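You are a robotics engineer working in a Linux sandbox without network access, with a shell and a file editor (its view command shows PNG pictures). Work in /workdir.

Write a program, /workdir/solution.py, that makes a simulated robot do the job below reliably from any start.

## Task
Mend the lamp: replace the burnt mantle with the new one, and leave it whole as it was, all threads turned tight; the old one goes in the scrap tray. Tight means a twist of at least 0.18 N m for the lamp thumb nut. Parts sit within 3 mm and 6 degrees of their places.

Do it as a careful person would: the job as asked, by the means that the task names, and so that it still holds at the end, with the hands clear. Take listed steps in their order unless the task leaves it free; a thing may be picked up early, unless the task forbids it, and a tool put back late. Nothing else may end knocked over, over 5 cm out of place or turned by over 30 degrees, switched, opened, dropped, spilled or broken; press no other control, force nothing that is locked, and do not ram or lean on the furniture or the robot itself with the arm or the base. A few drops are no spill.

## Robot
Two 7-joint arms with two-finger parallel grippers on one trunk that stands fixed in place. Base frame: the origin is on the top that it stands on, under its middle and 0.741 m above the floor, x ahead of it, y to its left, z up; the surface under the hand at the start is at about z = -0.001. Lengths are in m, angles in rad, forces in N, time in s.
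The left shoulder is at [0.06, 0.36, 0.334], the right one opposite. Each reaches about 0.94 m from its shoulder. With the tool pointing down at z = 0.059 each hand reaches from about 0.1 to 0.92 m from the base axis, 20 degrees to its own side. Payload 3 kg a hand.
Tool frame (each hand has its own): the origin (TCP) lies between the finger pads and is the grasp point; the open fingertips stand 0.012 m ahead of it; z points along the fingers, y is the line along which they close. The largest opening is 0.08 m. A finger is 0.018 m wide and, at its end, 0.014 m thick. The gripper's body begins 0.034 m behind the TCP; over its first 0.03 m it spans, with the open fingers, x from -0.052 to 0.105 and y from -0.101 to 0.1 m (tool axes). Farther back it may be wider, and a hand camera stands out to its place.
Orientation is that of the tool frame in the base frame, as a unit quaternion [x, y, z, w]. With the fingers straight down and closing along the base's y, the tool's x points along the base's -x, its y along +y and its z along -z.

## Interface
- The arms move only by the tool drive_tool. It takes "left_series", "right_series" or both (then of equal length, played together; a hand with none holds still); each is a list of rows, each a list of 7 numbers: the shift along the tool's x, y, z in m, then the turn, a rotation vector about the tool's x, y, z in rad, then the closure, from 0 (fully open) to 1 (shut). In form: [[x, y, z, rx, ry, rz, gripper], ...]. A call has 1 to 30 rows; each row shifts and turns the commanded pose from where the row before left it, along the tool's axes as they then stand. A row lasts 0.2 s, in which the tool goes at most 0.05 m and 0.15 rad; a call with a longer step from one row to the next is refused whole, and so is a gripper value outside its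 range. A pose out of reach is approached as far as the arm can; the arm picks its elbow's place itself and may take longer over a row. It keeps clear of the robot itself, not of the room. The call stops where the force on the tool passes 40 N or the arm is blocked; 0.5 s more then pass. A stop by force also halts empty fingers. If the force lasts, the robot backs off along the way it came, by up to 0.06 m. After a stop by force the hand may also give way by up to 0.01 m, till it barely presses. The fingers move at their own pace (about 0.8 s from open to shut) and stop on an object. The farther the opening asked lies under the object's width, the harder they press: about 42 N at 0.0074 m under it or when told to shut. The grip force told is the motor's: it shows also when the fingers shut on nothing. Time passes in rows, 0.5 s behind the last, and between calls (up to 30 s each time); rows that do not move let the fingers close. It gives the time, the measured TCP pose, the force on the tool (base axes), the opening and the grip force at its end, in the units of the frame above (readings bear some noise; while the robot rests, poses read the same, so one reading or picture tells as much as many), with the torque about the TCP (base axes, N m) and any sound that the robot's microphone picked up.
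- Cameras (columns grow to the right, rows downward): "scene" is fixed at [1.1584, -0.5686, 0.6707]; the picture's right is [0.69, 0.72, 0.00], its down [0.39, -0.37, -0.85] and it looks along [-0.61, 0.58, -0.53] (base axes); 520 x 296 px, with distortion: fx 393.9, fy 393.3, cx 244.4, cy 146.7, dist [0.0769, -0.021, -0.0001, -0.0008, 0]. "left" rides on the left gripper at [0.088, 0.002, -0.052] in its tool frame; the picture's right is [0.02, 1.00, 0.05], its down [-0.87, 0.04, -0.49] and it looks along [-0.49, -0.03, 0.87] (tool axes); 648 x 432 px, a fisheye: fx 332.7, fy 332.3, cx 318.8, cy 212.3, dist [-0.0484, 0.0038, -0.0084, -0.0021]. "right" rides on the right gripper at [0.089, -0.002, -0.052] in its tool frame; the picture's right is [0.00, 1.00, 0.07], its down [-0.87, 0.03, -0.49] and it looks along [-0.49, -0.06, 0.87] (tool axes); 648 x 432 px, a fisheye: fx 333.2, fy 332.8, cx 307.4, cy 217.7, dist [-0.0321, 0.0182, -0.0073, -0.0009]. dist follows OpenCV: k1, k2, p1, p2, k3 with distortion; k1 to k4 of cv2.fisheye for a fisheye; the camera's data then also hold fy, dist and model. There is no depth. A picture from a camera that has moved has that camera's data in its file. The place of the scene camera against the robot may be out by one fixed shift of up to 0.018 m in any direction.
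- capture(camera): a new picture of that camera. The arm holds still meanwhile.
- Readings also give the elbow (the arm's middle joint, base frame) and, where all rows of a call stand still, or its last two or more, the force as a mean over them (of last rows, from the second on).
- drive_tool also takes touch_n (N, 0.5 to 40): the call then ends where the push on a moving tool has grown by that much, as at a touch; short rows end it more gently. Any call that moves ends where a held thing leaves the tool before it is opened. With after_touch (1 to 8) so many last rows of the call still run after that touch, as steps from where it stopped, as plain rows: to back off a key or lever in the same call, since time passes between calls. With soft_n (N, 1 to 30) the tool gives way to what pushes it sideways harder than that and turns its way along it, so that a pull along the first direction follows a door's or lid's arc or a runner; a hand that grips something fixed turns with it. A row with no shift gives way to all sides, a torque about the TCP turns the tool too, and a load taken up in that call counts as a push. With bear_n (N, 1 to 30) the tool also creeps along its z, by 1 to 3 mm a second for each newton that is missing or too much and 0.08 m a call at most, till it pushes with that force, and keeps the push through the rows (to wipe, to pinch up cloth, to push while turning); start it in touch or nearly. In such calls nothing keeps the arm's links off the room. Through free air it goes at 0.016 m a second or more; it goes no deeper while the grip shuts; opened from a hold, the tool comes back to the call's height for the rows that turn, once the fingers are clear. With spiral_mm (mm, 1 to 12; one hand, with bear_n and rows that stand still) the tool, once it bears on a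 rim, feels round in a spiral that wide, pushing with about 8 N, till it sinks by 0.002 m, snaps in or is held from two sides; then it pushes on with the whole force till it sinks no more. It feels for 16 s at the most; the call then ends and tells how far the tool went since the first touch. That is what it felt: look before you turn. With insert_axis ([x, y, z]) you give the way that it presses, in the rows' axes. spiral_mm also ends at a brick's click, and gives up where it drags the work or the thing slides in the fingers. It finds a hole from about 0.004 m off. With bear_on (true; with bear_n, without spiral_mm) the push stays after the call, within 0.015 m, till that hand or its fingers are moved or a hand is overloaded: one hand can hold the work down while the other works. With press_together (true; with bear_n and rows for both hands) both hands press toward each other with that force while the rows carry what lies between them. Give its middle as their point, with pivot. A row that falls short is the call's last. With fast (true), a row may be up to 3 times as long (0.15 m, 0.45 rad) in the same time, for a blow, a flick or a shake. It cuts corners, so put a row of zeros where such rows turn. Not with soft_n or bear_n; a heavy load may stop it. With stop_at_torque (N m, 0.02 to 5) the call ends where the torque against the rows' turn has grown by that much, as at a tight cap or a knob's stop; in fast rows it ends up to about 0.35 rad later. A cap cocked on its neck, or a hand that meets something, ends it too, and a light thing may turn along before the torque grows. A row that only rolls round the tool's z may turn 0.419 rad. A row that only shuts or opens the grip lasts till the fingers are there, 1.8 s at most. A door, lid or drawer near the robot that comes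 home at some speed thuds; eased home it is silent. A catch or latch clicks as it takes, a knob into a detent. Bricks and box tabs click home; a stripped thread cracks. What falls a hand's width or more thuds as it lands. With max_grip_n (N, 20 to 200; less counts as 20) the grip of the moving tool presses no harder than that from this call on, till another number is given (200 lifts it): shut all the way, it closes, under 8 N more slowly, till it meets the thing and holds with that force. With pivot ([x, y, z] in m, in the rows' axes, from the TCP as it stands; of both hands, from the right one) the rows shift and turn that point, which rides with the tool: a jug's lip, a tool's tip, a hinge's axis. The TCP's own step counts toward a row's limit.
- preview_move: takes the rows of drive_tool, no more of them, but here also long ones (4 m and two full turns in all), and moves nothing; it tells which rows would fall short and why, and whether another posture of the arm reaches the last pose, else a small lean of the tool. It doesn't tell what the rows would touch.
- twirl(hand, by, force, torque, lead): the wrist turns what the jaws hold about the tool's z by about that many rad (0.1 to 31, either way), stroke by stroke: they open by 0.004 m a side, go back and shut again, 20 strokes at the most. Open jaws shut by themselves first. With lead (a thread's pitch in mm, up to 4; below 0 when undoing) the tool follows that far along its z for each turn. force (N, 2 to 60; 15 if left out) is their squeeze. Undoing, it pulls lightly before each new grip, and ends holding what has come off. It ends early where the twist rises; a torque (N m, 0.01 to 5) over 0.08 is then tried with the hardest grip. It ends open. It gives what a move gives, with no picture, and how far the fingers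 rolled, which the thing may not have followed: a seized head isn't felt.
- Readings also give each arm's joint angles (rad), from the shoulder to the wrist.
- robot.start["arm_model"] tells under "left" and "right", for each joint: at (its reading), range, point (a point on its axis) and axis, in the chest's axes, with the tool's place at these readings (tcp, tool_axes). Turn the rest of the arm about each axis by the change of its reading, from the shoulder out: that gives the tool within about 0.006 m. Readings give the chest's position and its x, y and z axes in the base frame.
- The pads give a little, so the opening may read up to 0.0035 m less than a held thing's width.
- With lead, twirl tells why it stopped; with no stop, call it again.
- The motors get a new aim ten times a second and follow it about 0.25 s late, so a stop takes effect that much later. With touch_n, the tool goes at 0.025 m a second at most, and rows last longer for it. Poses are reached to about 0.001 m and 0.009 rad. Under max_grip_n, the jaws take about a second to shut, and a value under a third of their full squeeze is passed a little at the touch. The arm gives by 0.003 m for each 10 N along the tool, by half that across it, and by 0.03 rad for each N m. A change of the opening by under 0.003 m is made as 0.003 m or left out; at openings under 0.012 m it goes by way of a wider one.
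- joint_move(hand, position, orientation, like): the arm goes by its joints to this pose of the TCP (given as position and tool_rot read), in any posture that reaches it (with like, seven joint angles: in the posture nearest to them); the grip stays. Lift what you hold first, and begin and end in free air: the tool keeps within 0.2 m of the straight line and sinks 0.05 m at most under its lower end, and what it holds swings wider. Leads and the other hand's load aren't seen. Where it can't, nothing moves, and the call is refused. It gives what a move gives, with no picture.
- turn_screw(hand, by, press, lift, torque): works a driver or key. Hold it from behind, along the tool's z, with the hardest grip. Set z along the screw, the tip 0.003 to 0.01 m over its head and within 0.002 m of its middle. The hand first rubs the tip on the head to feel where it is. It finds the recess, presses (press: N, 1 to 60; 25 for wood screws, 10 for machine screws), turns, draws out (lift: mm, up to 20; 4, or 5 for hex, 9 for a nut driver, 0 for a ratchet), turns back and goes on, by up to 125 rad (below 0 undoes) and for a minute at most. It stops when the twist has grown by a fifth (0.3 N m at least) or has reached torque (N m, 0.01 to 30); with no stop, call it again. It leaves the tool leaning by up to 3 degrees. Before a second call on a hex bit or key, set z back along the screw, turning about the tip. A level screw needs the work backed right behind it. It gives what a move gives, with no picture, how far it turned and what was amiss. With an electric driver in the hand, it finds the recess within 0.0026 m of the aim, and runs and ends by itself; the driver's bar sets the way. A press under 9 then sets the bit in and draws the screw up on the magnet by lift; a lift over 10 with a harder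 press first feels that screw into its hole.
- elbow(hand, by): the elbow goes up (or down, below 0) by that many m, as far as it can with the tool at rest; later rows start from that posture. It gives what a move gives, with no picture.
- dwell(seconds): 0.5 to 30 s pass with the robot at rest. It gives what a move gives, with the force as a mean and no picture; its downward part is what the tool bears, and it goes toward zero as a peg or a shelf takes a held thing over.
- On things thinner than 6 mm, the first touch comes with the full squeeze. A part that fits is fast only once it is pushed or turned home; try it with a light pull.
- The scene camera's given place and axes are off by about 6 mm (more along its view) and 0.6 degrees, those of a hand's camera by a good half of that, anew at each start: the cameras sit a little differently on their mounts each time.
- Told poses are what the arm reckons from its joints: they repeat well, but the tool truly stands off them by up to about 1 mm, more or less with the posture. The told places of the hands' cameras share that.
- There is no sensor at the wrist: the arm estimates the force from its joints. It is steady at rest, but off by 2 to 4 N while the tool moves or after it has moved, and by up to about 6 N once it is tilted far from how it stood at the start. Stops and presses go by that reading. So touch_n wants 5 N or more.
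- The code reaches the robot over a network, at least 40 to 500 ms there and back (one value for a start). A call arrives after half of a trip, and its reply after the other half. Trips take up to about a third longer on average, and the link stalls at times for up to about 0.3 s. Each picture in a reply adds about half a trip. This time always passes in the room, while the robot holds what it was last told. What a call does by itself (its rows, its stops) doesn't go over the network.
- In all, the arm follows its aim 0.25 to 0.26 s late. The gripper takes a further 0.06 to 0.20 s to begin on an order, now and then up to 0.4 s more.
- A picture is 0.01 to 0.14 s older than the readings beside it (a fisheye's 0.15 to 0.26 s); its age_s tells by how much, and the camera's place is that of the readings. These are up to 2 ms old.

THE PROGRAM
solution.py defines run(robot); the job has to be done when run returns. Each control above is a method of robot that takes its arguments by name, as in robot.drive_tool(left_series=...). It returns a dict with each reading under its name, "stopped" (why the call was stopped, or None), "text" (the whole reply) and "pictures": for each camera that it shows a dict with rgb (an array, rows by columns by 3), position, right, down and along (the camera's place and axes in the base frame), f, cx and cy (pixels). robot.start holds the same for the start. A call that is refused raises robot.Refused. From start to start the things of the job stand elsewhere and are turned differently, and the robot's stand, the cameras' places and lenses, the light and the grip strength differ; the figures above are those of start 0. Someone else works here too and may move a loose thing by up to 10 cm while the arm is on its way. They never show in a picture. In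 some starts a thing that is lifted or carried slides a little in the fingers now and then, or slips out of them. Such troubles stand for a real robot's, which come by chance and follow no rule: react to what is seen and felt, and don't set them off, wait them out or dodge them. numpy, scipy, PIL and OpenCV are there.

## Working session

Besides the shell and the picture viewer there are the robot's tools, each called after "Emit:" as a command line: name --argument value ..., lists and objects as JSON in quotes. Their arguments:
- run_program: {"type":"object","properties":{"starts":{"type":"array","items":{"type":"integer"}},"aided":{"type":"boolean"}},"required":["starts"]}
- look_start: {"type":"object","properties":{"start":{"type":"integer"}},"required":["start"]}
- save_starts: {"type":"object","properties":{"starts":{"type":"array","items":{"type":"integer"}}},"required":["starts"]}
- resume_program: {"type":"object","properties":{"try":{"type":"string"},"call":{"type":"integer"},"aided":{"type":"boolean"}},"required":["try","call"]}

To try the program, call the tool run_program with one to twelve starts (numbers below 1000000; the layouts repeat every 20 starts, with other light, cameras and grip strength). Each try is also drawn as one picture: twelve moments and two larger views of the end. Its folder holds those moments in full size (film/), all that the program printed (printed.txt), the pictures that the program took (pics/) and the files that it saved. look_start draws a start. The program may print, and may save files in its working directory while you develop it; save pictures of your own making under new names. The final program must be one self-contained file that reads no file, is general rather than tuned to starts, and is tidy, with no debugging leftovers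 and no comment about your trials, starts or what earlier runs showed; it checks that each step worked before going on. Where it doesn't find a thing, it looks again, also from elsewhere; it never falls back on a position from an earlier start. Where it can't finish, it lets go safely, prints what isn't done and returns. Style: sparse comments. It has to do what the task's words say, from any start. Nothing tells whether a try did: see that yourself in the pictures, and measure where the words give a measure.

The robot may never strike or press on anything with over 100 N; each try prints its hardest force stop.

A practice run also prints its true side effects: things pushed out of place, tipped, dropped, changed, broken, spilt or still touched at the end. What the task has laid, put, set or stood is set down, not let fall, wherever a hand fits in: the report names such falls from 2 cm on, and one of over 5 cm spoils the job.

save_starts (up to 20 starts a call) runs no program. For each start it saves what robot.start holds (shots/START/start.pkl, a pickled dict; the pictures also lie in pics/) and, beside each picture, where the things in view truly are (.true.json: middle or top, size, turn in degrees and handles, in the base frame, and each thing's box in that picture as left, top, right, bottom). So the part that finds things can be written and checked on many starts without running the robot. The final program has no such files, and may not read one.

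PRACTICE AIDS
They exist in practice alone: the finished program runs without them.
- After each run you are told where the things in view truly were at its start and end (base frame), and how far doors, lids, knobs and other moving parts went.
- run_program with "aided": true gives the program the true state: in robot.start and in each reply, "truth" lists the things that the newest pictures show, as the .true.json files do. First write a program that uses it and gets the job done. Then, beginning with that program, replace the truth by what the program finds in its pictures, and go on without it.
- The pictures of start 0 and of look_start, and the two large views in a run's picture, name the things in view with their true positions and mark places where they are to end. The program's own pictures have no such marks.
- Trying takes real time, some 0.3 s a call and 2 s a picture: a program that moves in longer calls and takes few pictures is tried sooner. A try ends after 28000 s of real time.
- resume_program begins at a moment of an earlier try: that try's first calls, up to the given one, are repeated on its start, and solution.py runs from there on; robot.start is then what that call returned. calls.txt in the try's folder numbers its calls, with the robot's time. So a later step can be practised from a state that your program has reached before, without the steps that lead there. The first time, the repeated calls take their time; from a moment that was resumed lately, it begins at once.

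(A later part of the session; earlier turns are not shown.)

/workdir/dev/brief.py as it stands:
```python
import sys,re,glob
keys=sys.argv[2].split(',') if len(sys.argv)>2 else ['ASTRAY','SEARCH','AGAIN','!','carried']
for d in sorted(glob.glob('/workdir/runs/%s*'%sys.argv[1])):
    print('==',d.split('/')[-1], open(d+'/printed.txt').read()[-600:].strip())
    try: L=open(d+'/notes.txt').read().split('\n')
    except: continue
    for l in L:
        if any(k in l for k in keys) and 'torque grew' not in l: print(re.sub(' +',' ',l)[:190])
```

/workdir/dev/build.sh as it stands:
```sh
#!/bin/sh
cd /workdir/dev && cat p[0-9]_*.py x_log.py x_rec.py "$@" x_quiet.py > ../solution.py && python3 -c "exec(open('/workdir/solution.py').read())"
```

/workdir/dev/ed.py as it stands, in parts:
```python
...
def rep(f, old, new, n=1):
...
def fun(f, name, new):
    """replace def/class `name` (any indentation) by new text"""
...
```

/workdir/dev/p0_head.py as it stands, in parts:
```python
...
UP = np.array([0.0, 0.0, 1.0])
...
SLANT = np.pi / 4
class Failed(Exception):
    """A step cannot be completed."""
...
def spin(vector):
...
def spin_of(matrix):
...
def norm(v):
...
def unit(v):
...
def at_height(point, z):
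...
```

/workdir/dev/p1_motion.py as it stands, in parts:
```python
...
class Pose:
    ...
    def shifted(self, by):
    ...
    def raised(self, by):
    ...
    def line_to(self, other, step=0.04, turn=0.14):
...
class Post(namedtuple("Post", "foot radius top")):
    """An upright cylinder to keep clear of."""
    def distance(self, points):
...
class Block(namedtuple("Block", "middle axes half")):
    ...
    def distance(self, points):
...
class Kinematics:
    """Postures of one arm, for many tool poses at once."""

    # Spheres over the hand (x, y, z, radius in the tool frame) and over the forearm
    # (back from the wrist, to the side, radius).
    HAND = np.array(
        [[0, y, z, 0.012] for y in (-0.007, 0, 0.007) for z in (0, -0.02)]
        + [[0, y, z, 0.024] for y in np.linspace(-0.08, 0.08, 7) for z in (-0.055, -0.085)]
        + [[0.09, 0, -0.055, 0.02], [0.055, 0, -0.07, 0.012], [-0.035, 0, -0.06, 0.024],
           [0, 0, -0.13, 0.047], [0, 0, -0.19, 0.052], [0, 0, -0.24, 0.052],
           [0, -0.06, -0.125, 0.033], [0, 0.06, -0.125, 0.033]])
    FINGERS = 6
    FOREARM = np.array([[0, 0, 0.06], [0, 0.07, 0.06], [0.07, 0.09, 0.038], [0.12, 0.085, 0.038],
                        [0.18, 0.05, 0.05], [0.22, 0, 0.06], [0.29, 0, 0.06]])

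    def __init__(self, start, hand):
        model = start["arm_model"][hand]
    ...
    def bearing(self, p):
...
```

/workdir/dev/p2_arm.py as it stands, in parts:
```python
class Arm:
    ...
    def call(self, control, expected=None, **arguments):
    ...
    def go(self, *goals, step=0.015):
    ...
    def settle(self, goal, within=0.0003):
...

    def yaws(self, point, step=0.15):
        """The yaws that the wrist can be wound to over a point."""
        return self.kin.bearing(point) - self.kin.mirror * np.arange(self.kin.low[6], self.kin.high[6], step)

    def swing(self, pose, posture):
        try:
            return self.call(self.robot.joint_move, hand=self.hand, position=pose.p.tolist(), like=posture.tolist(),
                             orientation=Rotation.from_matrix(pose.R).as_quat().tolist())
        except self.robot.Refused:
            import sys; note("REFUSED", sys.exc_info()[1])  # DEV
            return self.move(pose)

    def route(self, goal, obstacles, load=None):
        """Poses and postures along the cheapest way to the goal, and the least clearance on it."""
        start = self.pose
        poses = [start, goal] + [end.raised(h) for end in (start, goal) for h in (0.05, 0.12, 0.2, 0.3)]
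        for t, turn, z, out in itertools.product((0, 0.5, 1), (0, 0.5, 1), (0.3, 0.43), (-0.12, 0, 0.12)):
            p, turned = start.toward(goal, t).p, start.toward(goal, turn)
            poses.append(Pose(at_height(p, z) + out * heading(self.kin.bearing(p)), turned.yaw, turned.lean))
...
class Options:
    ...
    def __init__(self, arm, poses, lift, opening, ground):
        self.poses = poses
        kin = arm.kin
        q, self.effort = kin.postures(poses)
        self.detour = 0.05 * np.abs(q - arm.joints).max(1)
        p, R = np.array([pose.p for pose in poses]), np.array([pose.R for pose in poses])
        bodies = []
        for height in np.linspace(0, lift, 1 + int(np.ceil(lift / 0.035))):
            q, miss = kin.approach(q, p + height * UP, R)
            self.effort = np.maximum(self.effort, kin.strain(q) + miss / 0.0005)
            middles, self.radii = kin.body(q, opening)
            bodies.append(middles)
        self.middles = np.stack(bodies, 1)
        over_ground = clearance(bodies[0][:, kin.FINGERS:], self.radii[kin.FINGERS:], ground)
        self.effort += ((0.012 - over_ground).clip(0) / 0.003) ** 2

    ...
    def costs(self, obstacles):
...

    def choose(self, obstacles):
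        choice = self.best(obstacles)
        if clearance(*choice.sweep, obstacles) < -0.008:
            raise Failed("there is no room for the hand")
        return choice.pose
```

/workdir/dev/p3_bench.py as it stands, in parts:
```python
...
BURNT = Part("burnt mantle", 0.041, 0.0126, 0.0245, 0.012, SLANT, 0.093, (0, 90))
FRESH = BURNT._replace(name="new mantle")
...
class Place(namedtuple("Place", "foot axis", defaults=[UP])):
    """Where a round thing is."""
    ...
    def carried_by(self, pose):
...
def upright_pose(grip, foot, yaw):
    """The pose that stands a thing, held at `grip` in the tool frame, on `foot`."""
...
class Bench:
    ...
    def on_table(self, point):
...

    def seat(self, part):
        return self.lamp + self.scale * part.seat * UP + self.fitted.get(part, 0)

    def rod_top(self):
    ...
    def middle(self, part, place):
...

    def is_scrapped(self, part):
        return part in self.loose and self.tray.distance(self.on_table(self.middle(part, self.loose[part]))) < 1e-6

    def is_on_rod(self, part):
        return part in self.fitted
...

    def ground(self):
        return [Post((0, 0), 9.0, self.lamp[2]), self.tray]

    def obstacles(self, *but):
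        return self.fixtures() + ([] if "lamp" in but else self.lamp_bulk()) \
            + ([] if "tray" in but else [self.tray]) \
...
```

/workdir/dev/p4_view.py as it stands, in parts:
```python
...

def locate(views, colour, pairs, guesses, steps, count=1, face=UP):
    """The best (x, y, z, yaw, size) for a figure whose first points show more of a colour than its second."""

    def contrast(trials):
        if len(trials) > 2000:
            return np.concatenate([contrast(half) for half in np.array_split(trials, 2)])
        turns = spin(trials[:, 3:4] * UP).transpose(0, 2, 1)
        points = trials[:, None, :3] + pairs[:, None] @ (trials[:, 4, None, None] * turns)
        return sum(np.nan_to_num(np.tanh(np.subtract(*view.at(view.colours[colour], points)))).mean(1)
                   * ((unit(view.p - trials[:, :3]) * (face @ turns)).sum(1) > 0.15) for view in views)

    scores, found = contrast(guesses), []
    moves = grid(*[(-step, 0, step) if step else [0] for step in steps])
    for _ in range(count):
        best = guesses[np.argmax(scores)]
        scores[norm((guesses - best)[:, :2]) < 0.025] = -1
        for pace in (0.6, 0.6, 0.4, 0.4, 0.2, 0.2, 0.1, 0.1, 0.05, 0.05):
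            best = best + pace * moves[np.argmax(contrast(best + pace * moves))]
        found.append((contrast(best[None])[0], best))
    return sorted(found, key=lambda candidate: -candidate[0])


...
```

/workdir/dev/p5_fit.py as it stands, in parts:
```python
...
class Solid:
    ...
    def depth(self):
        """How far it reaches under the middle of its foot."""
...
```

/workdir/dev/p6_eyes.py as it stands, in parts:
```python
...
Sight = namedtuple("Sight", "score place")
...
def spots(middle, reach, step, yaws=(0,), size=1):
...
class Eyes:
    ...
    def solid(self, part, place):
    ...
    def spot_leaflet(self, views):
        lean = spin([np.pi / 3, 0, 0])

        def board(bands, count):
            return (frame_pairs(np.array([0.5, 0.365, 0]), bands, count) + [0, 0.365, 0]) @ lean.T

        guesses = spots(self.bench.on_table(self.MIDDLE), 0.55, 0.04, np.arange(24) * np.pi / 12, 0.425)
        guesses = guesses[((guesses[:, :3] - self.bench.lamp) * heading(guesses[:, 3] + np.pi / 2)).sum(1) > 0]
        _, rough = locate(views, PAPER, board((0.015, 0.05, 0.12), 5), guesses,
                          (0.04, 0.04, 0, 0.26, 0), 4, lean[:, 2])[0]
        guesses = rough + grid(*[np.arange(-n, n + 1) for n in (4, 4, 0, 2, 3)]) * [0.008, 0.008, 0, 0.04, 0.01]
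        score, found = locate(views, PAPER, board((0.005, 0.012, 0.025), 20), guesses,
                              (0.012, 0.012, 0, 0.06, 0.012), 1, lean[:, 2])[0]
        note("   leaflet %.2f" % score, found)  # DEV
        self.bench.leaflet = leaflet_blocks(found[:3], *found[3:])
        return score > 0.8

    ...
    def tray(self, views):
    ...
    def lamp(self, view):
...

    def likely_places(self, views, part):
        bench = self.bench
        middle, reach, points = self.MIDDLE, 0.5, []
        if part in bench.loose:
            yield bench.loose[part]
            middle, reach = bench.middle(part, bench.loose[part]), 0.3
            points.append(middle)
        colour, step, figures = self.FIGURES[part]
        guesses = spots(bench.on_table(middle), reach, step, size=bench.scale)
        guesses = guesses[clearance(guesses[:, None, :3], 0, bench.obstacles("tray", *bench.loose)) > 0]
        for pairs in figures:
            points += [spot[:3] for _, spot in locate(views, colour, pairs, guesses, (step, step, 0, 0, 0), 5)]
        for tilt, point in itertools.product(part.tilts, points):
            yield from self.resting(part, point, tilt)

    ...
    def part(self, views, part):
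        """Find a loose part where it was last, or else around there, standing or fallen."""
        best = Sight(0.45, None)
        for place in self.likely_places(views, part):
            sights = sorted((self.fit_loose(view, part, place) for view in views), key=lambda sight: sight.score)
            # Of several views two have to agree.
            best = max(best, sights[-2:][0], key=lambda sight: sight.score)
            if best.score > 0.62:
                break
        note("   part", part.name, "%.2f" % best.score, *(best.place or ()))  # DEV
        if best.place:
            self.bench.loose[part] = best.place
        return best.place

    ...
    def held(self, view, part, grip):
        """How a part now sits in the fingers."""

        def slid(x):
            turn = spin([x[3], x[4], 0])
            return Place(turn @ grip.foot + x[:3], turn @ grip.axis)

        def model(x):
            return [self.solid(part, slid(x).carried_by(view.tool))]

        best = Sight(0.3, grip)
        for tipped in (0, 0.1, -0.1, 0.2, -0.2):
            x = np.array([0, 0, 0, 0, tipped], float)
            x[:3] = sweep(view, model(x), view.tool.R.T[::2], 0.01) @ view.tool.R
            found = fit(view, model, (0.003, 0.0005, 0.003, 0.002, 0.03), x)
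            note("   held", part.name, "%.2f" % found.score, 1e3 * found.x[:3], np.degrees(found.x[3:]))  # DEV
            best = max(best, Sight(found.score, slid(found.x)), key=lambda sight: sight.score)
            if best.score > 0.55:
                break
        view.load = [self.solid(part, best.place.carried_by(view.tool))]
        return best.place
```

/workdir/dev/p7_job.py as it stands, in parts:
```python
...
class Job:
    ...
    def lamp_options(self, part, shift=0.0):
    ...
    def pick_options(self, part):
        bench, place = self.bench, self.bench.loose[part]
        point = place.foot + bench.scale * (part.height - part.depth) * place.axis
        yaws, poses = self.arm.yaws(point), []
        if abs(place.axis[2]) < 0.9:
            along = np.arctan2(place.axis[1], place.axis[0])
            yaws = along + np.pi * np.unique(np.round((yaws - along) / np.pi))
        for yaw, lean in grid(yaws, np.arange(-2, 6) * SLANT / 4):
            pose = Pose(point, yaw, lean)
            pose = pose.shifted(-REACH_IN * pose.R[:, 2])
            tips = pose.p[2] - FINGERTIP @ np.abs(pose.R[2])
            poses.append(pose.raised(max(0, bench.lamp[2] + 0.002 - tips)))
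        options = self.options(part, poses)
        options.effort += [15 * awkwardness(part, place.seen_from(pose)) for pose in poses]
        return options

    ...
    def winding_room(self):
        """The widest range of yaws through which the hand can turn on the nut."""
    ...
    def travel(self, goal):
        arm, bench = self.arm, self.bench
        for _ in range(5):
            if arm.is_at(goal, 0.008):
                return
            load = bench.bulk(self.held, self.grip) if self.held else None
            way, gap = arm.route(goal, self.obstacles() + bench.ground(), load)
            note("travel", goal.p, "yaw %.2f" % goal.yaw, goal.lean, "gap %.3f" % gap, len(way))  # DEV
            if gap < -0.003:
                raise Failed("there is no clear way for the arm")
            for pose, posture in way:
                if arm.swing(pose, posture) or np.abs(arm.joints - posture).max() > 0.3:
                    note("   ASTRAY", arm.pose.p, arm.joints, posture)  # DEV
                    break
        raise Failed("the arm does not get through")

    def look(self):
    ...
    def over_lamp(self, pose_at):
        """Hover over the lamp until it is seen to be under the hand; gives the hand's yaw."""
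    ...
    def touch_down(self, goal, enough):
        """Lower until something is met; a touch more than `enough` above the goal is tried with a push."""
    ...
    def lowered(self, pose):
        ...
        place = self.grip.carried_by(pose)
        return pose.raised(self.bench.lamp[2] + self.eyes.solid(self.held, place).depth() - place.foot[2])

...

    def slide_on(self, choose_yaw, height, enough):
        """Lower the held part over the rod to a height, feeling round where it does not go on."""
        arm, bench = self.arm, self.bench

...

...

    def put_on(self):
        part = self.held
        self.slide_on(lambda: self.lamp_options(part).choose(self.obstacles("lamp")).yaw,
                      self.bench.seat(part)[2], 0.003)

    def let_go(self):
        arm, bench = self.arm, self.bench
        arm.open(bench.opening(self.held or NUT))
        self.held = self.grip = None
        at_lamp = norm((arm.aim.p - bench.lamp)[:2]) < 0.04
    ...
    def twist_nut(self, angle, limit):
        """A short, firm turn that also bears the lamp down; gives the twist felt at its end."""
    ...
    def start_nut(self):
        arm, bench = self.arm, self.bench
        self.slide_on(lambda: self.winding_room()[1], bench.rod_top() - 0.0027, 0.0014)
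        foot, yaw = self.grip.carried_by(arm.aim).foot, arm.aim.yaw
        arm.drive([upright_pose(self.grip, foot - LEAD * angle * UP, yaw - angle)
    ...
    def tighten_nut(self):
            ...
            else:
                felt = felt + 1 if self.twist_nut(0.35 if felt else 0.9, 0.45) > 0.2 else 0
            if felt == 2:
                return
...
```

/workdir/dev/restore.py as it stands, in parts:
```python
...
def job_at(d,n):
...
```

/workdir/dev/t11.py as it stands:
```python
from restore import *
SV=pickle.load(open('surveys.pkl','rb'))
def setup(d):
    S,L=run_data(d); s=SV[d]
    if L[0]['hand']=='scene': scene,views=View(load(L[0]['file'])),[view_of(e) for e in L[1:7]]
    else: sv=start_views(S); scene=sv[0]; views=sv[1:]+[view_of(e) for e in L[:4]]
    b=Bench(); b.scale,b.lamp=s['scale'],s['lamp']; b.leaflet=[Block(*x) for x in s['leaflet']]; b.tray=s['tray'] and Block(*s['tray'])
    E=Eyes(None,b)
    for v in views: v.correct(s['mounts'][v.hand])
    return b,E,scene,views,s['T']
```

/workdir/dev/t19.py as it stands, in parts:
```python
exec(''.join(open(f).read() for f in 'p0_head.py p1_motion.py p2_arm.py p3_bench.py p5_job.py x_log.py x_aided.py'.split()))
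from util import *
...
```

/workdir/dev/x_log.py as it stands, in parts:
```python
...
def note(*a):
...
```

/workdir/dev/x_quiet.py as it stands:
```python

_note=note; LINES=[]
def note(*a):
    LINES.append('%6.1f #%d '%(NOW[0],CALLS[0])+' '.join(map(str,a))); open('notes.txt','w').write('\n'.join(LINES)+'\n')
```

```bash
cd /workdir/dev && cat > /tmp/e.py <<'E'
from ed import *
rep('p1_motion.py',"[-0.035, 0, -0.06, 0.024]","[-0.033, 0, -0.056, 0.021]")
fun('p2_arm.py','yaws','''
    def yaws(self, point, step=0.15):
        """The yaws that the wrist can be wound to over a point; a leaning tool gets a little farther."""
        windings = np.arange(self.kin.low[6] - 0.9, self.kin.high[6] + 0.9, step)
        return self.kin.bearing(point) - self.kin.mirror * windings

    def reaches(self, pose):
        series = {f"{self.hand}_series": self.rows(self.aim.line_to(pose, 1, 1.5))}
        with suppress(self.robot.Refused):
            return "no clear posture" not in self.robot.preview_move(**series)["text"]
        return True

    def lift_elbow(self):
        if abs(self.joints[2]) > 0.3:
            with suppress(self.robot.Refused):
                self.call(self.robot.elbow, self.aim, hand=self.hand, by=0.3)
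            note("   elbow", self.joints)  # DEV
''')
fun('p2_arm.py','drive','''
    def rows(self, poses):
        return [[*(a.R.T @ (b.p - a.p)).tolist(), *spin_of(a.R.T @ b.R).tolist(), self.closure]
                for a, b in zip([self.aim, *poses], poses)]

    def drive(self, poses, **options):
        """Go through the poses, one row each; gives the reason of a stop, if any."""
        rows = self.rows(poses)
        for i in range(0, len(rows), 30):
            series = {f"{self.hand}_series": rows[i:i + 30]}
            stopped = self.call(self.robot.drive_tool, poses[i:i + 30][-1], **series, **options)
            if stopped:
                return stopped
        return None
''')
rep('p2_arm.py',"""        self.poses = poses
        kin = arm.kin""","""        self.arm, self.poses = arm, poses
        kin = arm.kin""")
fun('p2_arm.py','choose','''
    def choose(self, obstacles):
        gaps = self.gaps(obstacles)
        poses = [self.poses[i] for i in np.argsort(self.costs(obstacles))[:12] if gaps[i] > -0.008]
        if not poses:
            raise Failed("there is no room for the hand")
        note("   choice", next((i for i, p in enumerate(poses) if self.arm.reaches(p)), None), np.sort(self.costs(obstacles))[:3])  # DEV
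        return next(filter(self.arm.reaches, poses), poses[0])
''')
fun('p3_bench.py','ground','''
    def ground(self):
        """What only the fingers may come near: the table, the tray and zones round the arms' feet."""
        return [Post((0, 0), 9.0, self.lamp[2]), self.tray] + [Post((0.06, y), 0.097, 0.25) for y in (-0.36, 0.36)]
''')
rep('p7_job.py',"""        arm, bench = self.arm, self.bench
        for _ in range(5):
            if arm.is_at""","""        arm, bench = self.arm, self.bench
        for _ in range(5):
            arm.lift_elbow()
            if arm.is_at""")
rep('p7_job.py',"np.arange(-2, 6) * SLANT / 4","SLANT * np.array([-0.5, -0.25, 0, 0.25, 0.5, 0.75, 1, 1.2, 1.35])")
# candidates
rep('p4_view.py',"count=1, face=UP):","count=1, sees=lambda view, trials: True):")
rep('p4_view.py',"""
                   * ((unit(view.p - trials[:, :3]) * (face @ turns)).sum(1) > 0.15) for view in views)""","""
                   * sees(view, trials) for view in views)""")
rep('p6_eyes.py',"""
        guesses = spots(self.bench.on_table(self.MIDDLE), 0.55""","""
        def faces(view, trials):
            return (unit(view.p - trials[:, :3]) * (spin(trials[:, 3:4] * UP) @ lean[:, 2])).sum(1) > 0.15

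        guesses = spots(self.bench.on_table(self.MIDDLE), 0.55""")
rep('p6_eyes.py',"4, lean[:, 2])[0]","4, faces)[0]")
rep('p6_eyes.py',"1, lean[:, 2])[0]","1, faces)[0]")
rep('p6_eyes.py',"""            points += [spot[:3] for _, spot in locate(views, colour, pairs, guesses, (step, step, 0, 0, 0), 5)]
""","""            found = locate(views, colour, pairs, guesses, (step, step, 0, 0, 0), 6, self.beside_lamp)
            points += [spot[:3] for _, spot in found]
""")
rep('p6_eyes.py',"""    def likely_places(""","""    def beside_lamp(self, view, trials):
        rays = unit(trials[:, :3] + 0.03 * UP - view.p)
        stack = self.bench.lamp + self.bench.scale * np.outer((0.08, 0.11, 0.14, 0.17), UP)
        return norm(np.cross(rays[:, None], stack - view.p)).min(1) > 0.042

    def likely_places(""")
rep('p6_eyes.py',"""            best = max(best, Sight(found.score, slid(found.x)), key=lambda sight: sight.score)
""","""            share = 1 if norm(found.x[:3]) > 0.0015 or abs(found.x[4]) > 0.025 else 0.5
            best = max(best, Sight(found.score, slid(share * found.x)), key=lambda sight: sight.score)
""")
rep('p6_eyes.py','"""How a part now sits in the fingers."""','"""How a part now sits in the fingers; changes as small as the noise are averaged in."""')
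# slide_on as generator
fun('p7_job.py','slide_on','''
    def feel_onto_rod(self, choose_yaw, height):
        """Lower the held part over the rod, at spot after spot; yields how far above `height` it stops."""
        arm, bench = self.arm, self.bench

        def over(z, yaw):
            return upright_pose(self.grip, at_height(bench.lamp, z), yaw)

        yaw = self.over_lamp(lambda: over(bench.rod_top() + 0.02, choose_yaw()))
        stuck, tries = bench.rod_top(), 0
        for _ in range(50):
            offset = spin(yaw * UP) @ self.SPIRAL[tries % len(self.SPIRAL)]
            arm.go(over(stuck + 0.003, yaw).shifted(offset), step=0.01)
            arm.settle(over(stuck + 0.003, yaw).shifted(offset))
            before = over(height, yaw)
            self.touch_down(before.shifted(offset), 0.001)
            self.eyes.lamp(self.look())
            stuck = self.grip.carried_by(arm.pose).foot[2]
            note("   short %.1f" % (1e3 * (stuck - height)), tries)  # DEV
            yield stuck - height
            tries = 0 if norm(over(height, yaw).p - before.p) > 0.002 else tries + 1
            arm.go(arm.aim.raised(0.003))
        raise Failed(f"the {self.held.name} does not go on")
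''')
fun('p7_job.py','put_on','''
    def put_on(self):
        def choose_yaw():
            return self.lamp_options(self.held).choose(self.obstacles("lamp")).yaw

        for short in self.feel_onto_rod(choose_yaw, self.bench.seat(self.held)[2]):
            if short < 0.003:
                return
''')
rep('p7_job.py',"""        self.slide_on(lambda: self.winding_room()[1], bench.rod_top() - 0.0027, 0.0014)
""","""        on_tip = 0.003
        for short in self.feel_onto_rod(lambda: self.winding_room()[1], bench.rod_top() - on_tip):
            on_tip = np.clip(short, on_tip, 0.0045)
            if short < on_tip - 0.0013:
                break
""")
rep('p7_job.py',"""                felt = felt + 1 if self.twist_nut(0.35 if felt else 0.9, 0.45) > 0.2 else 0
""","""                twist = self.twist_nut(0.9, 0.45)
                felt = 0 if twist < 0.08 else felt + (twist > 0.2)
""")
rep('p7_job.py',"""        return pose.raised(self.bench.lamp[2] + self.eyes.solid(self.held, place).depth() - place.foot[2])""",
"""        return pose.raised(self.bench.floor(place.foot) + self.eyes.solid(self.held, place).depth() - place.foot[2])""")
fun('p3_bench.py','is_scrapped','''
    def is_scrapped(self, part):
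        return part in self.loose and self.over_tray(self.middle(part, self.loose[part]))
''')
rep('p3_bench.py',"""    def seat(self, part):""","""    def over_tray(self, point):
        return self.tray.distance(at_height(point, self.tray.middle[2])) < -0.005

    def floor(self, point):
        return self.lamp[2] + 0.0035 * self.over_tray(point)

    def seat(self, part):""")
E
./py /tmp/e.py && cat > /tmp/a.py <<'E'
from restore import *
j,v,e=job_at('019_start219',186); a=j.arm; b=j.bench
b.loose[BURNT]=Place(b.tray.middle); b.loose[FRESH]=Place(b.on_table([.067,.24]))
o=j.pick_options(FRESH); obs=j.obstacles(FRESH); c=o.costs(obs)
for i in np.argsort(c)[:12]:
    g=np.array([(ob.distance(o.middles[i])-o.radii).min() for ob in obs]); k=np.argsort(g)[:3]
    m=o.middles[i][0]; ko=norm(m[:,:2]-[0.06,0.36])-o.radii; ko[:6]=1
    print('%.2f'%o.poses[i].yaw,o.poses[i].lean[1].round(2),'%.1f %.1f'%(c[i],o.effort[i]),[(int(x),int((obs[x].distance(o.middles[i])-o.radii).min(0).argmin()),round(1e3*g[x])) for x in k],round(1e3*ko.min()),ko.argmin(),round(1e3*(m[6:,2]-o.radii[6:]-b.lamp[2]).min()))
E
./py /tmp/a.py
```

```text
-0.64 1.06 10.9 6.4 [(11, 4, 12), (9, 4, 13), (12, 26, 27)] 105 20 8
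-0.79 1.06 10.9 5.9 [(13, 24, 11), (11, 4, 12), (14, 25, 15)] 105 20 8
-0.64 0.94 24.4 20.1 [(11, 4, 12), (9, 4, 13), (20, 29, 24)] 96 20 16
-0.79 0.94 26.3 22.0 [(11, 4, 12), (9, 4, 17), (14, 25, 21)] 96 20 16
-0.49 1.06 44.0 37.2 [(9, 4, 9), (11, 4, 12), (8, 4, 26)] 92 18 8
-0.94 0.94 46.9 23.7 [(14, 25, -1), (11, 4, 13), (9, 4, 21)] 95 20 16
2.21 -0.39 52.6 48.8 [(11, 0, 14), (9, 0, 19), (20, 29, 23)] 93 22 28
2.06 -0.39 55.1 51.5 [(11, 0, 14), (9, 0, 24), (20, 25, 29)] 92 22 28
1.91 -0.39 56.6 53.4 [(11, 0, 16), (9, 22, 24), (3, 31, 28)] 92 22 28
-0.49 0.94 57.6 50.7 [(9, 4, 9), (11, 4, 12), (20, 29, 20)] 88 18 16
1.76 -0.39 62.8 54.4 [(3, 31, 7), (11, 0, 18), (9, 22, 24)] 91 22 28
-0.94 1.06 64.7 5.9 [(14, 25, -13), (13, 24, 0), (12, 24, 13)] 106 20 8
```

```bash
cd /workdir/dev && ./build.sh && cat > /tmp/a.py <<'E'
from t11 import *
for d in ('019_start211','019_start219','014_start139','018_start201'):
    b,E,scene,views,T=setup(d); t=time.time(); p=E.part(views,FRESH); print(d,p and 1e3*(p.foot-T['new mantle']['centre'])[:2],time.time()-t)
print(E.spot_leaflet([scene]+views),b.leaflet[0].middle,T['leaflet']['centre'])
E
./py /tmp/a.py
```

```text
019_start211 [0.84 1.49] 34.72489905357361
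019_start219 [ 0.07 -3.87] 37.615654706954956
014_start139 [ 1.34 -0.16] 31.21842670440674
018_start201 [0.04 0.36] 35.74316930770874
True [ 0.43 -0.31  0.13] [0.429, -0.332, 0.127]
```

```bash
cd /workdir/dev && cat > /tmp/e.py <<'E'
from ed import *
rep('p6_eyes.py',"            if best.score > 0.62:\n","            if best.score > (0.62 if len(views) == 1 else 0.47):\n")
E
./py /tmp/e.py; ./build.sh
```

```text
(no output)
```

Emit:
run_program --starts '[207,218,219,212,213,214,215,216,231,237,239,230]' --aided true

```text
start 207: the program ran to its end; ended at 717 s after 444 calls; force stops 0; side effects: none; picture: runs/024_start207/film.png
truly, at the start (base frame, m): paraffin lamp middle [0.499, -0.076, 0.101], turned -159.0 degrees; new mantle middle [0.627, 0.108, 0.021], turned 90.0 degrees; lamp globe middle [0.508, -0.073, 0.124], turned -159.0 degrees; lamp hood middle [0.508, -0.073, 0.174], turned -159.0 degrees; lamp thumb nut middle [0.508, -0.073, 0.2], turned -159.0 degrees; burnt mantle middle [0.508, -0.073, 0.125], turned -159.0 degrees; scrap top [0.325, -0.034, 0.001], turned -179.0 degrees; leaflet middle [0.637, -0.29, 0.134], turned 174.0 degrees
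truly, at the end (base frame, m): paraffin lamp middle [0.501, -0.075, 0.101], turned -162.0 degrees; new mantle middle [0.511, -0.072, 0.125], turned 85.0 degrees; lamp globe middle [0.51, -0.072, 0.124], turned -85.0 degrees; lamp hood middle [0.51, -0.072, 0.174], turned -168.0 degrees; lamp thumb nut middle [0.51, -0.072, 0.2], turned 40.0 degrees; burnt mantle middle [0.315, -0.022, 0.024], turned -117.0 degrees; scrap top [0.325, -0.034, 0.001], turned -179.0 degrees; leaflet middle [0.637, -0.29, 0.134], turned 174.0 degrees; scrap tray middle [0.325, -0.034, 0.011], turned -179.0 degrees

start 218: the program ran to its end; ended at 679 s after 412 calls; force stops 0; side effects: none; picture: runs/024_start218/film.png
truly, at the start (base frame, m): paraffin lamp middle [0.496, -0.072, 0.097], turned 44.0 degrees; new mantle middle [0.246, -0.192, 0.016], turned 75.0 degrees; lamp globe middle [0.489, -0.078, 0.121], turned 44.0 degrees; lamp hood middle [0.489, -0.078, 0.172], turned 44.0 degrees; lamp thumb nut middle [0.489, -0.078, 0.198], turned 44.0 degrees; burnt mantle middle [0.489, -0.078, 0.122], turned 44.0 degrees; scrap top [0.729, 0.048, -0.004], turned -3.0 degrees; leaflet middle [0.498, 0.269, 0.134], turned 6.0 degrees
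truly, at the end (base frame, m): paraffin lamp middle [0.494, -0.073, 0.097], turned 47.0 degrees; new mantle middle [0.488, -0.079, 0.122], turned 127.0 degrees; lamp globe middle [0.488, -0.08, 0.121], turned 73.0 degrees; lamp hood middle [0.488, -0.08, 0.172], turned 116.0 degrees; lamp thumb nut middle [0.488, -0.08, 0.198], turned -114.0 degrees; burnt mantle middle [0.711, 0.041, 0.02], turned -3.0 degrees; scrap top [0.73, 0.048, -0.004], turned -3.0 degrees

start 219: the program ran to its end; ended at 370 s after 226 calls; force stops 0; side effects: none; picture: runs/024_start219/film.png
truly, at the start (base frame, m): paraffin lamp middle [0.188, 0.129, 0.085], turned -62.0 degrees; new mantle middle [0.067, 0.24, 0.013], turned 2.0 degrees; lamp globe middle [0.184, 0.137, 0.106], turned -62.0 degrees; lamp hood middle [0.184, 0.137, 0.151], turned -62.0 degrees; lamp thumb nut middle [0.184, 0.137, 0.175], turned -73.0 degrees; burnt mantle middle [0.184, 0.137, 0.107], turned -62.0 degrees; scrap top [0.349, -0.1, -0.004], turned -92.0 degrees; leaflet middle [0.572, 0.272, 0.122], turned -104.0 degrees; scrap tray middle [0.349, -0.1, 0.006], turned -92.0 degrees
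truly, at the end (base frame, m): paraffin lamp middle [0.295, 0.128, 0.085], turned -59.0 degrees; new mantle middle [0.067, 0.24, 0.013], turned 2.0 degrees; lamp globe middle [0.548, -0.072, 0.027], turned -154.0 degrees; lamp hood middle [0.323, 0.313, 0.009], turned 17.0 degrees; lamp thumb nut middle [0.213, 0.002, 0.0], turned 43.0 degrees; scrap top [0.349, -0.1, -0.004], turned -92.0 degrees
Stopped: the arm does not get through. Not done: fitting the new mantle, fitting the globe, fitting the hood, fitting the thumb nut, tightening the thumb nut, checking the lamp.

start 212: the program did not end by itself; ended at 188 s after 98 calls; force stops 0; side effects: pl nut is still touched; picture: runs/024_start212/film.png
truly, at the start (base frame, m): paraffin lamp middle [0.471, -0.046, 0.099], turned -139.0 degrees; new mantle middle [0.688, -0.056, 0.019], turned 32.0 degrees; lamp globe middle [0.478, -0.04, 0.123], turned -139.0 degrees; lamp hood middle [0.478, -0.04, 0.173], turned -139.0 degrees; lamp thumb nut middle [0.478, -0.04, 0.199], turned 178.0 degrees; burnt mantle middle [0.478, -0.04, 0.124], turned -139.0 degrees; scrap top [0.214, -0.083, 0.0], turned 169.0 degrees; leaflet middle [0.532, -0.359, 0.139], turned 153.0 degrees
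truly, at the end (base frame, m): paraffin lamp middle [0.471, -0.047, 0.099], turned -139.0 degrees; new mantle middle [0.688, -0.056, 0.019], turned 32.0 degrees; lamp globe middle [0.478, -0.04, 0.123], turned -139.0 degrees; lamp hood middle [0.478, -0.041, 0.173], turned -139.0 degrees; lamp thumb nut middle [0.478, -0.041, 0.24], turned -123.0 degrees; burnt mantle middle [0.478, -0.04, 0.124], turned -139.0 degrees; scrap top [0.214, -0.083, 0.0], turned 169.0 degrees; leaflet middle [0.532, -0.359, 0.139], turned 153.0 degrees; scrap tray middle [0.214, -0.083, 0.01], turned 169.0 degrees

start 213: the program ran to its end; ended at 690 s after 411 calls; force stops 0; side effects: none; picture: runs/024_start213/film.png
truly, at the start (base frame, m): paraffin lamp middle [0.515, 0.009, 0.103], turned -23.0 degrees; new mantle middle [0.33, 0.025, 0.022], turned -41.0 degrees; lamp globe middle [0.506, 0.012, 0.127], turned -23.0 degrees; lamp hood middle [0.506, 0.012, 0.178], turned -23.0 degrees; lamp thumb nut middle [0.506, 0.012, 0.204], turned -23.0 degrees; burnt mantle middle [0.506, 0.012, 0.128], turned -23.0 degrees; scrap top [0.758, 0.12, 0.002], turned 23.0 degrees; leaflet middle [0.481, 0.337, 0.132], turned 12.0 degrees; scrap tray middle [0.758, 0.12, 0.011], turned 23.0 degrees
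truly, at the end (base frame, m): paraffin lamp middle [0.516, 0.011, 0.103], turned -26.0 degrees; new mantle middle [0.508, 0.014, 0.128], turned -25.0 degrees; lamp globe middle [0.508, 0.014, 0.127], turned -130.0 degrees; lamp hood middle [0.508, 0.014, 0.178], turned -25.0 degrees; lamp thumb nut middle [0.508, 0.015, 0.204], turned 169.0 degrees; burnt mantle middle [0.754, 0.131, 0.025], turned 147.0 degrees; scrap top [0.758, 0.12, 0.002], turned 23.0 degrees; leaflet middle [0.481, 0.337, 0.132], turned 12.0 degrees

start 214: the program did not end by itself; ended at 240 s after 142 calls; force stops 0; side effects: pl globe is still touched; picture: runs/024_start214/film.png
truly, at the start (base frame, m): paraffin lamp middle [0.588, -0.045, 0.091], turned -43.0 degrees; new mantle middle [0.433, -0.139, 0.018], turned 73.0 degrees; lamp globe middle [0.581, -0.039, 0.112], turned -43.0 degrees; lamp hood middle [0.581, -0.039, 0.158], turned -43.0 degrees; lamp thumb nut middle [0.581, -0.039, 0.183], turned -130.0 degrees; burnt mantle middle [0.581, -0.039, 0.113], turned -43.0 degrees; scrap top [0.801, 0.065, 0.001], turned 8.0 degrees; leaflet middle [0.462, 0.23, 0.133], turned 8.0 degrees
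truly, at the end (base frame, m): paraffin lamp middle [0.588, -0.045, 0.091], turned -43.0 degrees; new mantle middle [0.433, -0.139, 0.018], turned 73.0 degrees; lamp globe middle [0.581, -0.038, 0.25], turned -43.0 degrees; lamp hood middle [0.252, -0.053, 0.014], turned -88.0 degrees; lamp thumb nut middle [0.304, -0.219, 0.005], turned 157.0 degrees; burnt mantle middle [0.581, -0.04, 0.113], turned -43.0 degrees; scrap top [0.801, 0.065, 0.001], turned 8.0 degrees; leaflet middle [0.462, 0.23, 0.133], turned 8.0 degrees; scrap tray middle [0.801, 0.065, 0.011], turned 8.0 degrees

start 215: the program ran to its end; ended at 581 s after 389 calls; force stops 0; side effects: none; picture: runs/024_start215/film.png
truly, at the start (base frame, m): paraffin lamp middle [0.608, 0.087, 0.091], turned 53.0 degrees; new mantle middle [0.515, -0.105, 0.019], turned 113.0 degrees; lamp globe middle [0.603, 0.081, 0.112], turned 53.0 degrees; lamp hood middle [0.603, 0.081, 0.156], turned 53.0 degrees; lamp thumb nut middle [0.603, 0.081, 0.179], turned 53.0 degrees; burnt mantle middle [0.603, 0.081, 0.113], turned 53.0 degrees; scrap top [0.796, 0.093, 0.003], turned 4.0 degrees; leaflet middle [0.559, 0.288, 0.13], turned 12.0 degrees; scrap tray middle [0.796, 0.093, 0.012], turned 4.0 degrees
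truly, at the end (base frame, m): paraffin lamp middle [0.614, 0.078, 0.091], turned 44.0 degrees; new mantle middle [0.608, 0.072, 0.113], turned 116.0 degrees; lamp globe middle [0.608, 0.072, 0.112], turned -92.0 degrees; lamp hood middle [0.608, 0.072, 0.156], turned 58.0 degrees; lamp thumb nut middle [0.608, 0.072, 0.179], turned -14.0 degrees; burnt mantle middle [0.781, 0.076, 0.014], turned -52.0 degrees; scrap top [0.796, 0.093, 0.003], turned 4.0 degrees; leaflet middle [0.559, 0.288, 0.13], turned 12.0 degrees; scrap tray middle [0.796, 0.093, 0.012], turned 4.0 degrees

start 216: the program ran to its end; ended at 600 s after 379 calls; force stops 0; side effects: none; picture: runs/024_start216/film.png
truly, at the start (base frame, m): paraffin lamp middle [0.562, -0.139, 0.101], turned -25.0 degrees; new mantle middle [0.403, -0.169, 0.019], turned -141.0 degrees; lamp globe middle [0.553, -0.135, 0.125], turned -25.0 degrees; lamp hood middle [0.553, -0.135, 0.176], turned -25.0 degrees; lamp thumb nut middle [0.553, -0.135, 0.203], turned 71.0 degrees; burnt mantle middle [0.553, -0.135, 0.126], turned -25.0 degrees; scrap top [0.777, 0.15, 0.0], turned 1.0 degrees; leaflet middle [0.455, 0.186, 0.126], turned 8.0 degrees
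truly, at the end (base frame, m): paraffin lamp middle [0.563, -0.139, 0.101], turned -26.0 degrees; new mantle middle [0.554, -0.135, 0.126], turned -130.0 degrees; lamp globe middle [0.554, -0.134, 0.125], turned -34.0 degrees; lamp hood middle [0.554, -0.135, 0.176], turned -172.0 degrees; lamp thumb nut middle [0.555, -0.135, 0.203], turned 160.0 degrees; burnt mantle middle [0.766, 0.156, 0.023], turned -45.0 degrees; scrap top [0.777, 0.15, 0.0], turned 1.0 degrees

start 231: the program ran to its end; ended at 613 s after 426 calls; force stops 0; side effects: none; picture: runs/024_start231/film.png
truly, at the start (base frame, m): paraffin lamp middle [0.501, -0.102, 0.103], turned 44.0 degrees; new mantle middle [0.479, 0.016, 0.021], turned -82.0 degrees; lamp globe middle [0.494, -0.109, 0.127], turned 44.0 degrees; lamp hood middle [0.494, -0.109, 0.178], turned 44.0 degrees; lamp thumb nut middle [0.494, -0.109, 0.204], turned 44.0 degrees; burnt mantle middle [0.494, -0.109, 0.128], turned 44.0 degrees; scrap top [0.765, 0.158, 0.001], turned 28.0 degrees; leaflet middle [0.39, 0.222, 0.137], turned 17.0 degrees
truly, at the end (base frame, m): paraffin lamp middle [0.503, -0.104, 0.103], turned 41.0 degrees; new mantle middle [0.495, -0.11, 0.128], turned -105.0 degrees; lamp globe middle [0.495, -0.11, 0.127], turned 177.0 degrees; lamp hood middle [0.495, -0.11, 0.178], turned 22.0 degrees; lamp thumb nut middle [0.496, -0.11, 0.204], turned -120.0 degrees; burnt mantle middle [0.762, 0.152, 0.025], turned 72.0 degrees; scrap top [0.765, 0.157, 0.001], turned 28.0 degrees

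start 237: the program ran to its end; ended at 387 s after 235 calls; force stops 0; side effects: none; picture: runs/024_start237/film.png
truly, at the start (base frame, m): paraffin lamp middle [0.659, -0.111, 0.098], turned -2.0 degrees; new mantle middle [0.462, -0.179, 0.018], turned -64.0 degrees; lamp globe middle [0.65, -0.111, 0.121], turned -2.0 degrees; lamp hood middle [0.65, -0.111, 0.171], turned -2.0 degrees; lamp thumb nut middle [0.65, -0.111, 0.197], turned 80.0 degrees; burnt mantle middle [0.65, -0.111, 0.122], turned -2.0 degrees; scrap top [0.855, 0.069, -0.001], turned 13.0 degrees; leaflet middle [0.525, 0.136, 0.135], turned -3.0 degrees
truly, at the end (base frame, m): paraffin lamp middle [0.69, -0.165, 0.098], turned -7.0 degrees; new mantle middle [0.462, -0.179, 0.018], turned -64.0 degrees; lamp globe middle [0.395, -0.057, 0.034], turned 43.0 degrees; lamp hood middle [0.262, -0.064, 0.013], turned -29.0 degrees; lamp thumb nut middle [0.509, -0.052, 0.003], turned -104.0 degrees; burnt mantle middle [0.583, -0.285, 0.018], turned -24.0 degrees; scrap top [0.855, 0.069, -0.001], turned 13.0 degrees; leaflet middle [0.525, 0.136, 0.135], turned -3.0 degrees
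Stopped: the arm does not get through. Not done: scrapping the burnt mantle, fitting the new mantle, fitting the globe, fitting the hood, fitting the thumb nut, tightening the thumb nut, checking the lamp.

start 239: the program ran to its end; ended at 381 s after 240 calls; force stops 0; side effects: none; picture: runs/024_start239/film.png
truly, at the start (base frame, m): paraffin lamp middle [0.188, 0.129, 0.085], turned -62.0 degrees; new mantle middle [0.067, 0.24, 0.013], turned 2.0 degrees; lamp globe middle [0.184, 0.137, 0.106], turned -62.0 degrees; lamp hood middle [0.184, 0.137, 0.151], turned -62.0 degrees; lamp thumb nut middle [0.184, 0.137, 0.175], turned -73.0 degrees; burnt mantle middle [0.184, 0.137, 0.107], turned -62.0 degrees; scrap top [0.349, -0.1, -0.004], turned -92.0 degrees; leaflet middle [0.572, 0.272, 0.122], turned -104.0 degrees
truly, at the end (base frame, m): paraffin lamp middle [0.299, 0.13, 0.085], turned -46.0 degrees; new mantle middle [0.067, 0.24, 0.013], turned 2.0 degrees; lamp globe middle [0.551, -0.071, 0.027], turned -101.0 degrees; lamp hood middle [0.464, -0.26, 0.009], turned -108.0 degrees; lamp thumb nut middle [0.217, 0.002, 0.0], turned 42.0 degrees; burnt mantle middle [0.357, -0.1, 0.017], turned -101.0 degrees; scrap top [0.349, -0.1, -0.004], turned -92.0 degrees
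Stopped: the arm does not get through. Not done: fitting the new mantle, fitting the globe, fitting the hood, fitting the thumb nut, tightening the thumb nut, checking the lamp.

start 230: the program ran to its end; ended at 641 s after 382 calls; force stops 0; side effects: none; picture: runs/024_start230/film.png
truly, at the start (base frame, m): paraffin lamp middle [0.284, 0.257, 0.086], turned -144.0 degrees; new mantle middle [0.302, 0.143, 0.014], turned -25.0 degrees; lamp globe middle [0.291, 0.262, 0.107], turned -144.0 degrees; lamp hood middle [0.291, 0.262, 0.153], turned -144.0 degrees; lamp thumb nut middle [0.291, 0.262, 0.177], turned -2.0 degrees; burnt mantle middle [0.291, 0.262, 0.108], turned -144.0 degrees; scrap top [0.386, -0.049, -0.003], turned -94.0 degrees; leaflet middle [0.566, 0.192, 0.13], turned -66.0 degrees; scrap tray middle [0.386, -0.049, 0.006], turned -94.0 degrees
truly, at the end (base frame, m): paraffin lamp middle [0.279, 0.263, 0.086], turned -158.0 degrees; new mantle middle [0.288, 0.266, 0.108], turned 27.0 degrees; lamp globe middle [0.287, 0.266, 0.107], turned -159.0 degrees; lamp hood middle [0.287, 0.266, 0.153], turned -98.0 degrees; lamp thumb nut middle [0.287, 0.266, 0.176], turned 169.0 degrees; burnt mantle middle [0.388, -0.047, 0.017], turned 54.0 degrees; scrap top [0.386, -0.049, -0.003], turned -94.0 degrees; leaflet middle [0.566, 0.192, 0.13], turned -66.0 degrees
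```

```bash
cd /workdir/runs && for s in 212 214; do ls 024_start$s; cat 024_start$s/printed.txt | tail -5; tail -3 024_start$s/notes.txt | cut -c1-150; tail -3 024_start$s/calls.txt; done; python3 ../dev/brief.py 024 'ASTRAY,SEARCH,AGAIN,!,REFUSED,choice' | grep -v -E "choice 0|preview_move|! elbow" | cut -c1-170; grep -h elbow 024_start207/notes.txt | head -12 | cut -c1-150
```

```text
calls.txt
film
film.png
log.pkl
notes.txt
pics
printed.txt
solution.py
start.pkl
table.npy
 186.5 #96    hold thumb nut 0.0288 [ 0.6  1.5 -1.4]
 188.0 #98    held thumb nut 0.75 [-0.0985  0.4096  0.0707] [0.0077 0.1704]
 188.0 #98    lamp 0.60 [0.5765 0.2522 0.     0.6242 0.6051] [ 0.04   -0.3163 -0.2179  0.0782 -0.7499]
96 186.5 s drive_tool
97 188.0 s drive_tool
98 188.4 s capture
calls.txt
film
film.png
log.pkl
notes.txt
pics
printed.txt
solution.py
start.pkl
table.npy
 235.4 #140    hold globe 0.0561 [-2.4  1.3  1.4]
 239.6 #142    held globe 0.64 [-0.8421 -0.0581  1.1178] [ 0.0044 -0.0492]
 239.6 #142    lamp 0.53 [0.6998 0.2579 0.4243] [-0.2469 -0.3495 -0.1809 -0.0168  0.0446]
140 235.4 s drive_tool
141 239.6 s drive_tool
142 240.0 s capture
== 024_start207 
== 024_start212 
== 024_start213 
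== 024_start214 
== 024_start215 
== 024_start216 
== 024_start218 
== 024_start219 Stopped: the arm does not get through. Not done: fitting the new mantle, fitting the globe, fitting the hood, fitting the thumb nut, tightening the thumb 
 347.8 #201 REFUSED it found no way there; nothing moved
 359.4 #211 AGAIN new mantle
 359.4 #213 REFUSED it found no way there; nothing moved
 362.7 #214 REFUSED it found no way there; nothing moved
 363.9 #215 REFUSED it found no way there; nothing moved
 365.2 #216 REFUSED it found no way there; nothing moved
 366.4 #217 REFUSED it found no way there; nothing moved
== 024_start230 
 308.9 #171 REFUSED it found no way there; nothing moved
 365.3 #202 AGAIN new mantle
== 024_start231 
 356.3 #236 REFUSED it found no way there; nothing moved
 409.0 #272 ! drive_tool stopped in row 4 (left hand): the held thing left the tool; the commanded pose is now the measured one
 412.2 #276 AGAIN hood
== 024_start237 Stopped: the arm does not get through. Not done: scrapping the burnt mantle, fitting the new mantle, fitting the globe, fitting the hood, fitting the thum
 354.3 #208 REFUSED it found no way there; nothing moved
 357.4 #210 ASTRAY [ 0.6934 -0.1429 0.4178] [0.08 0.942 0.178 0.471 0.508 2.145 1.206] [ 0.4245 1.2971 0.1683 0.9013 0.4484 0.2437 -3.0354]
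 357.4 #210 REFUSED it found no way there; nothing moved
 360.2 #212 ASTRAY [ 0.6829 -0.1374 0.3927] [0.044 0.92 0.473 0.565 0.091 2.117 1.03 ] [ 0.4245 1.2971 0.1683 0.9013 0.4484 0.2437 -3.0354]
 361.2 #213 REFUSED it found no way there; nothing moved
 362.8 #214 ASTRAY [ 0.6824 -0.1364 0.3914] [0.059 0.944 0.468 0.52 0.086 2.14 1.025] [ 0.4245 1.2971 0.1683 0.9013 0.4484 0.2437 -3.0354]
 363.8 #215 REFUSED it found no way there; nothing moved
 365.1 #216 ASTRAY [ 0.6825 -0.1362 0.3914] [0.063 0.948 0.466 0.511 0.084 2.145 1.018] [ 0.4245 1.2971 0.1683 0.9013 0.4484 0.2437 -3.0354]
 366.1 #217 REFUSED it found no way there; nothing moved
 367.4 #218 ASTRAY [ 0.6821 -0.1358 0.3902] [0.056 0.934 0.468 0.543 0.086 2.131 1.016] [ 0.4245 1.2971 0.1683 0.9013 0.4484 0.2437 -3.0354]
== 024_start239 Stopped: the arm does not get through. Not done: fitting the new mantle, fitting the globe, fitting the hood, fitting the thumb nut, tightening the thumb 
 361.0 #216 choice None [16.267 17.298 20.7172]
 370.1 #228 REFUSED it found no way there; nothing moved
 372.6 #229 REFUSED it found no way there; nothing moved
 374.0 #230 REFUSED it found no way there; nothing moved
 375.4 #231 REFUSED it found no way there; nothing moved
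 376.8 #232 REFUSED it found no way there; nothing moved
 193.5 #97    elbow [ 1.091  0.333 -0.351  1.887  0.138  0.946 -3.435]
 209.2 #107    elbow [ 1.138  0.339 -0.401  1.885  0.162  0.949 -3.452]
 227.6 #120    elbow [ 1.162  0.339 -0.426  1.887  0.164  0.948 -3.454]
 249.2 #136    elbow [ 1.393  0.384 -0.688  1.869  0.281  0.991  1.569]
 545.4 #337    elbow [ 0.239  0.438  0.56   1.763 -0.084  1.126 -2.203]
 652.9 #397    elbow [ 0.431  0.344  0.365  1.895 -0.15   0.929  1.85 ]
 665.4 #406    elbow [ 0.447  0.351  0.347  1.895 -0.147  0.922  1.85 ]
 680.6 #418    elbow [ 0.457  0.347  0.335  1.902 -0.141  0.909  1.843]
 692.9 #427    elbow [ 0.466  0.353  0.325  1.89  -0.134  0.925  1.834]
 704.5 #436    elbow [ 0.407  0.351  0.393  1.892 -0.168  0.93   1.353]
 709.9 #439    elbow [ 0.26   0.377  0.555  1.89  -0.246  0.939 -2.672]
```

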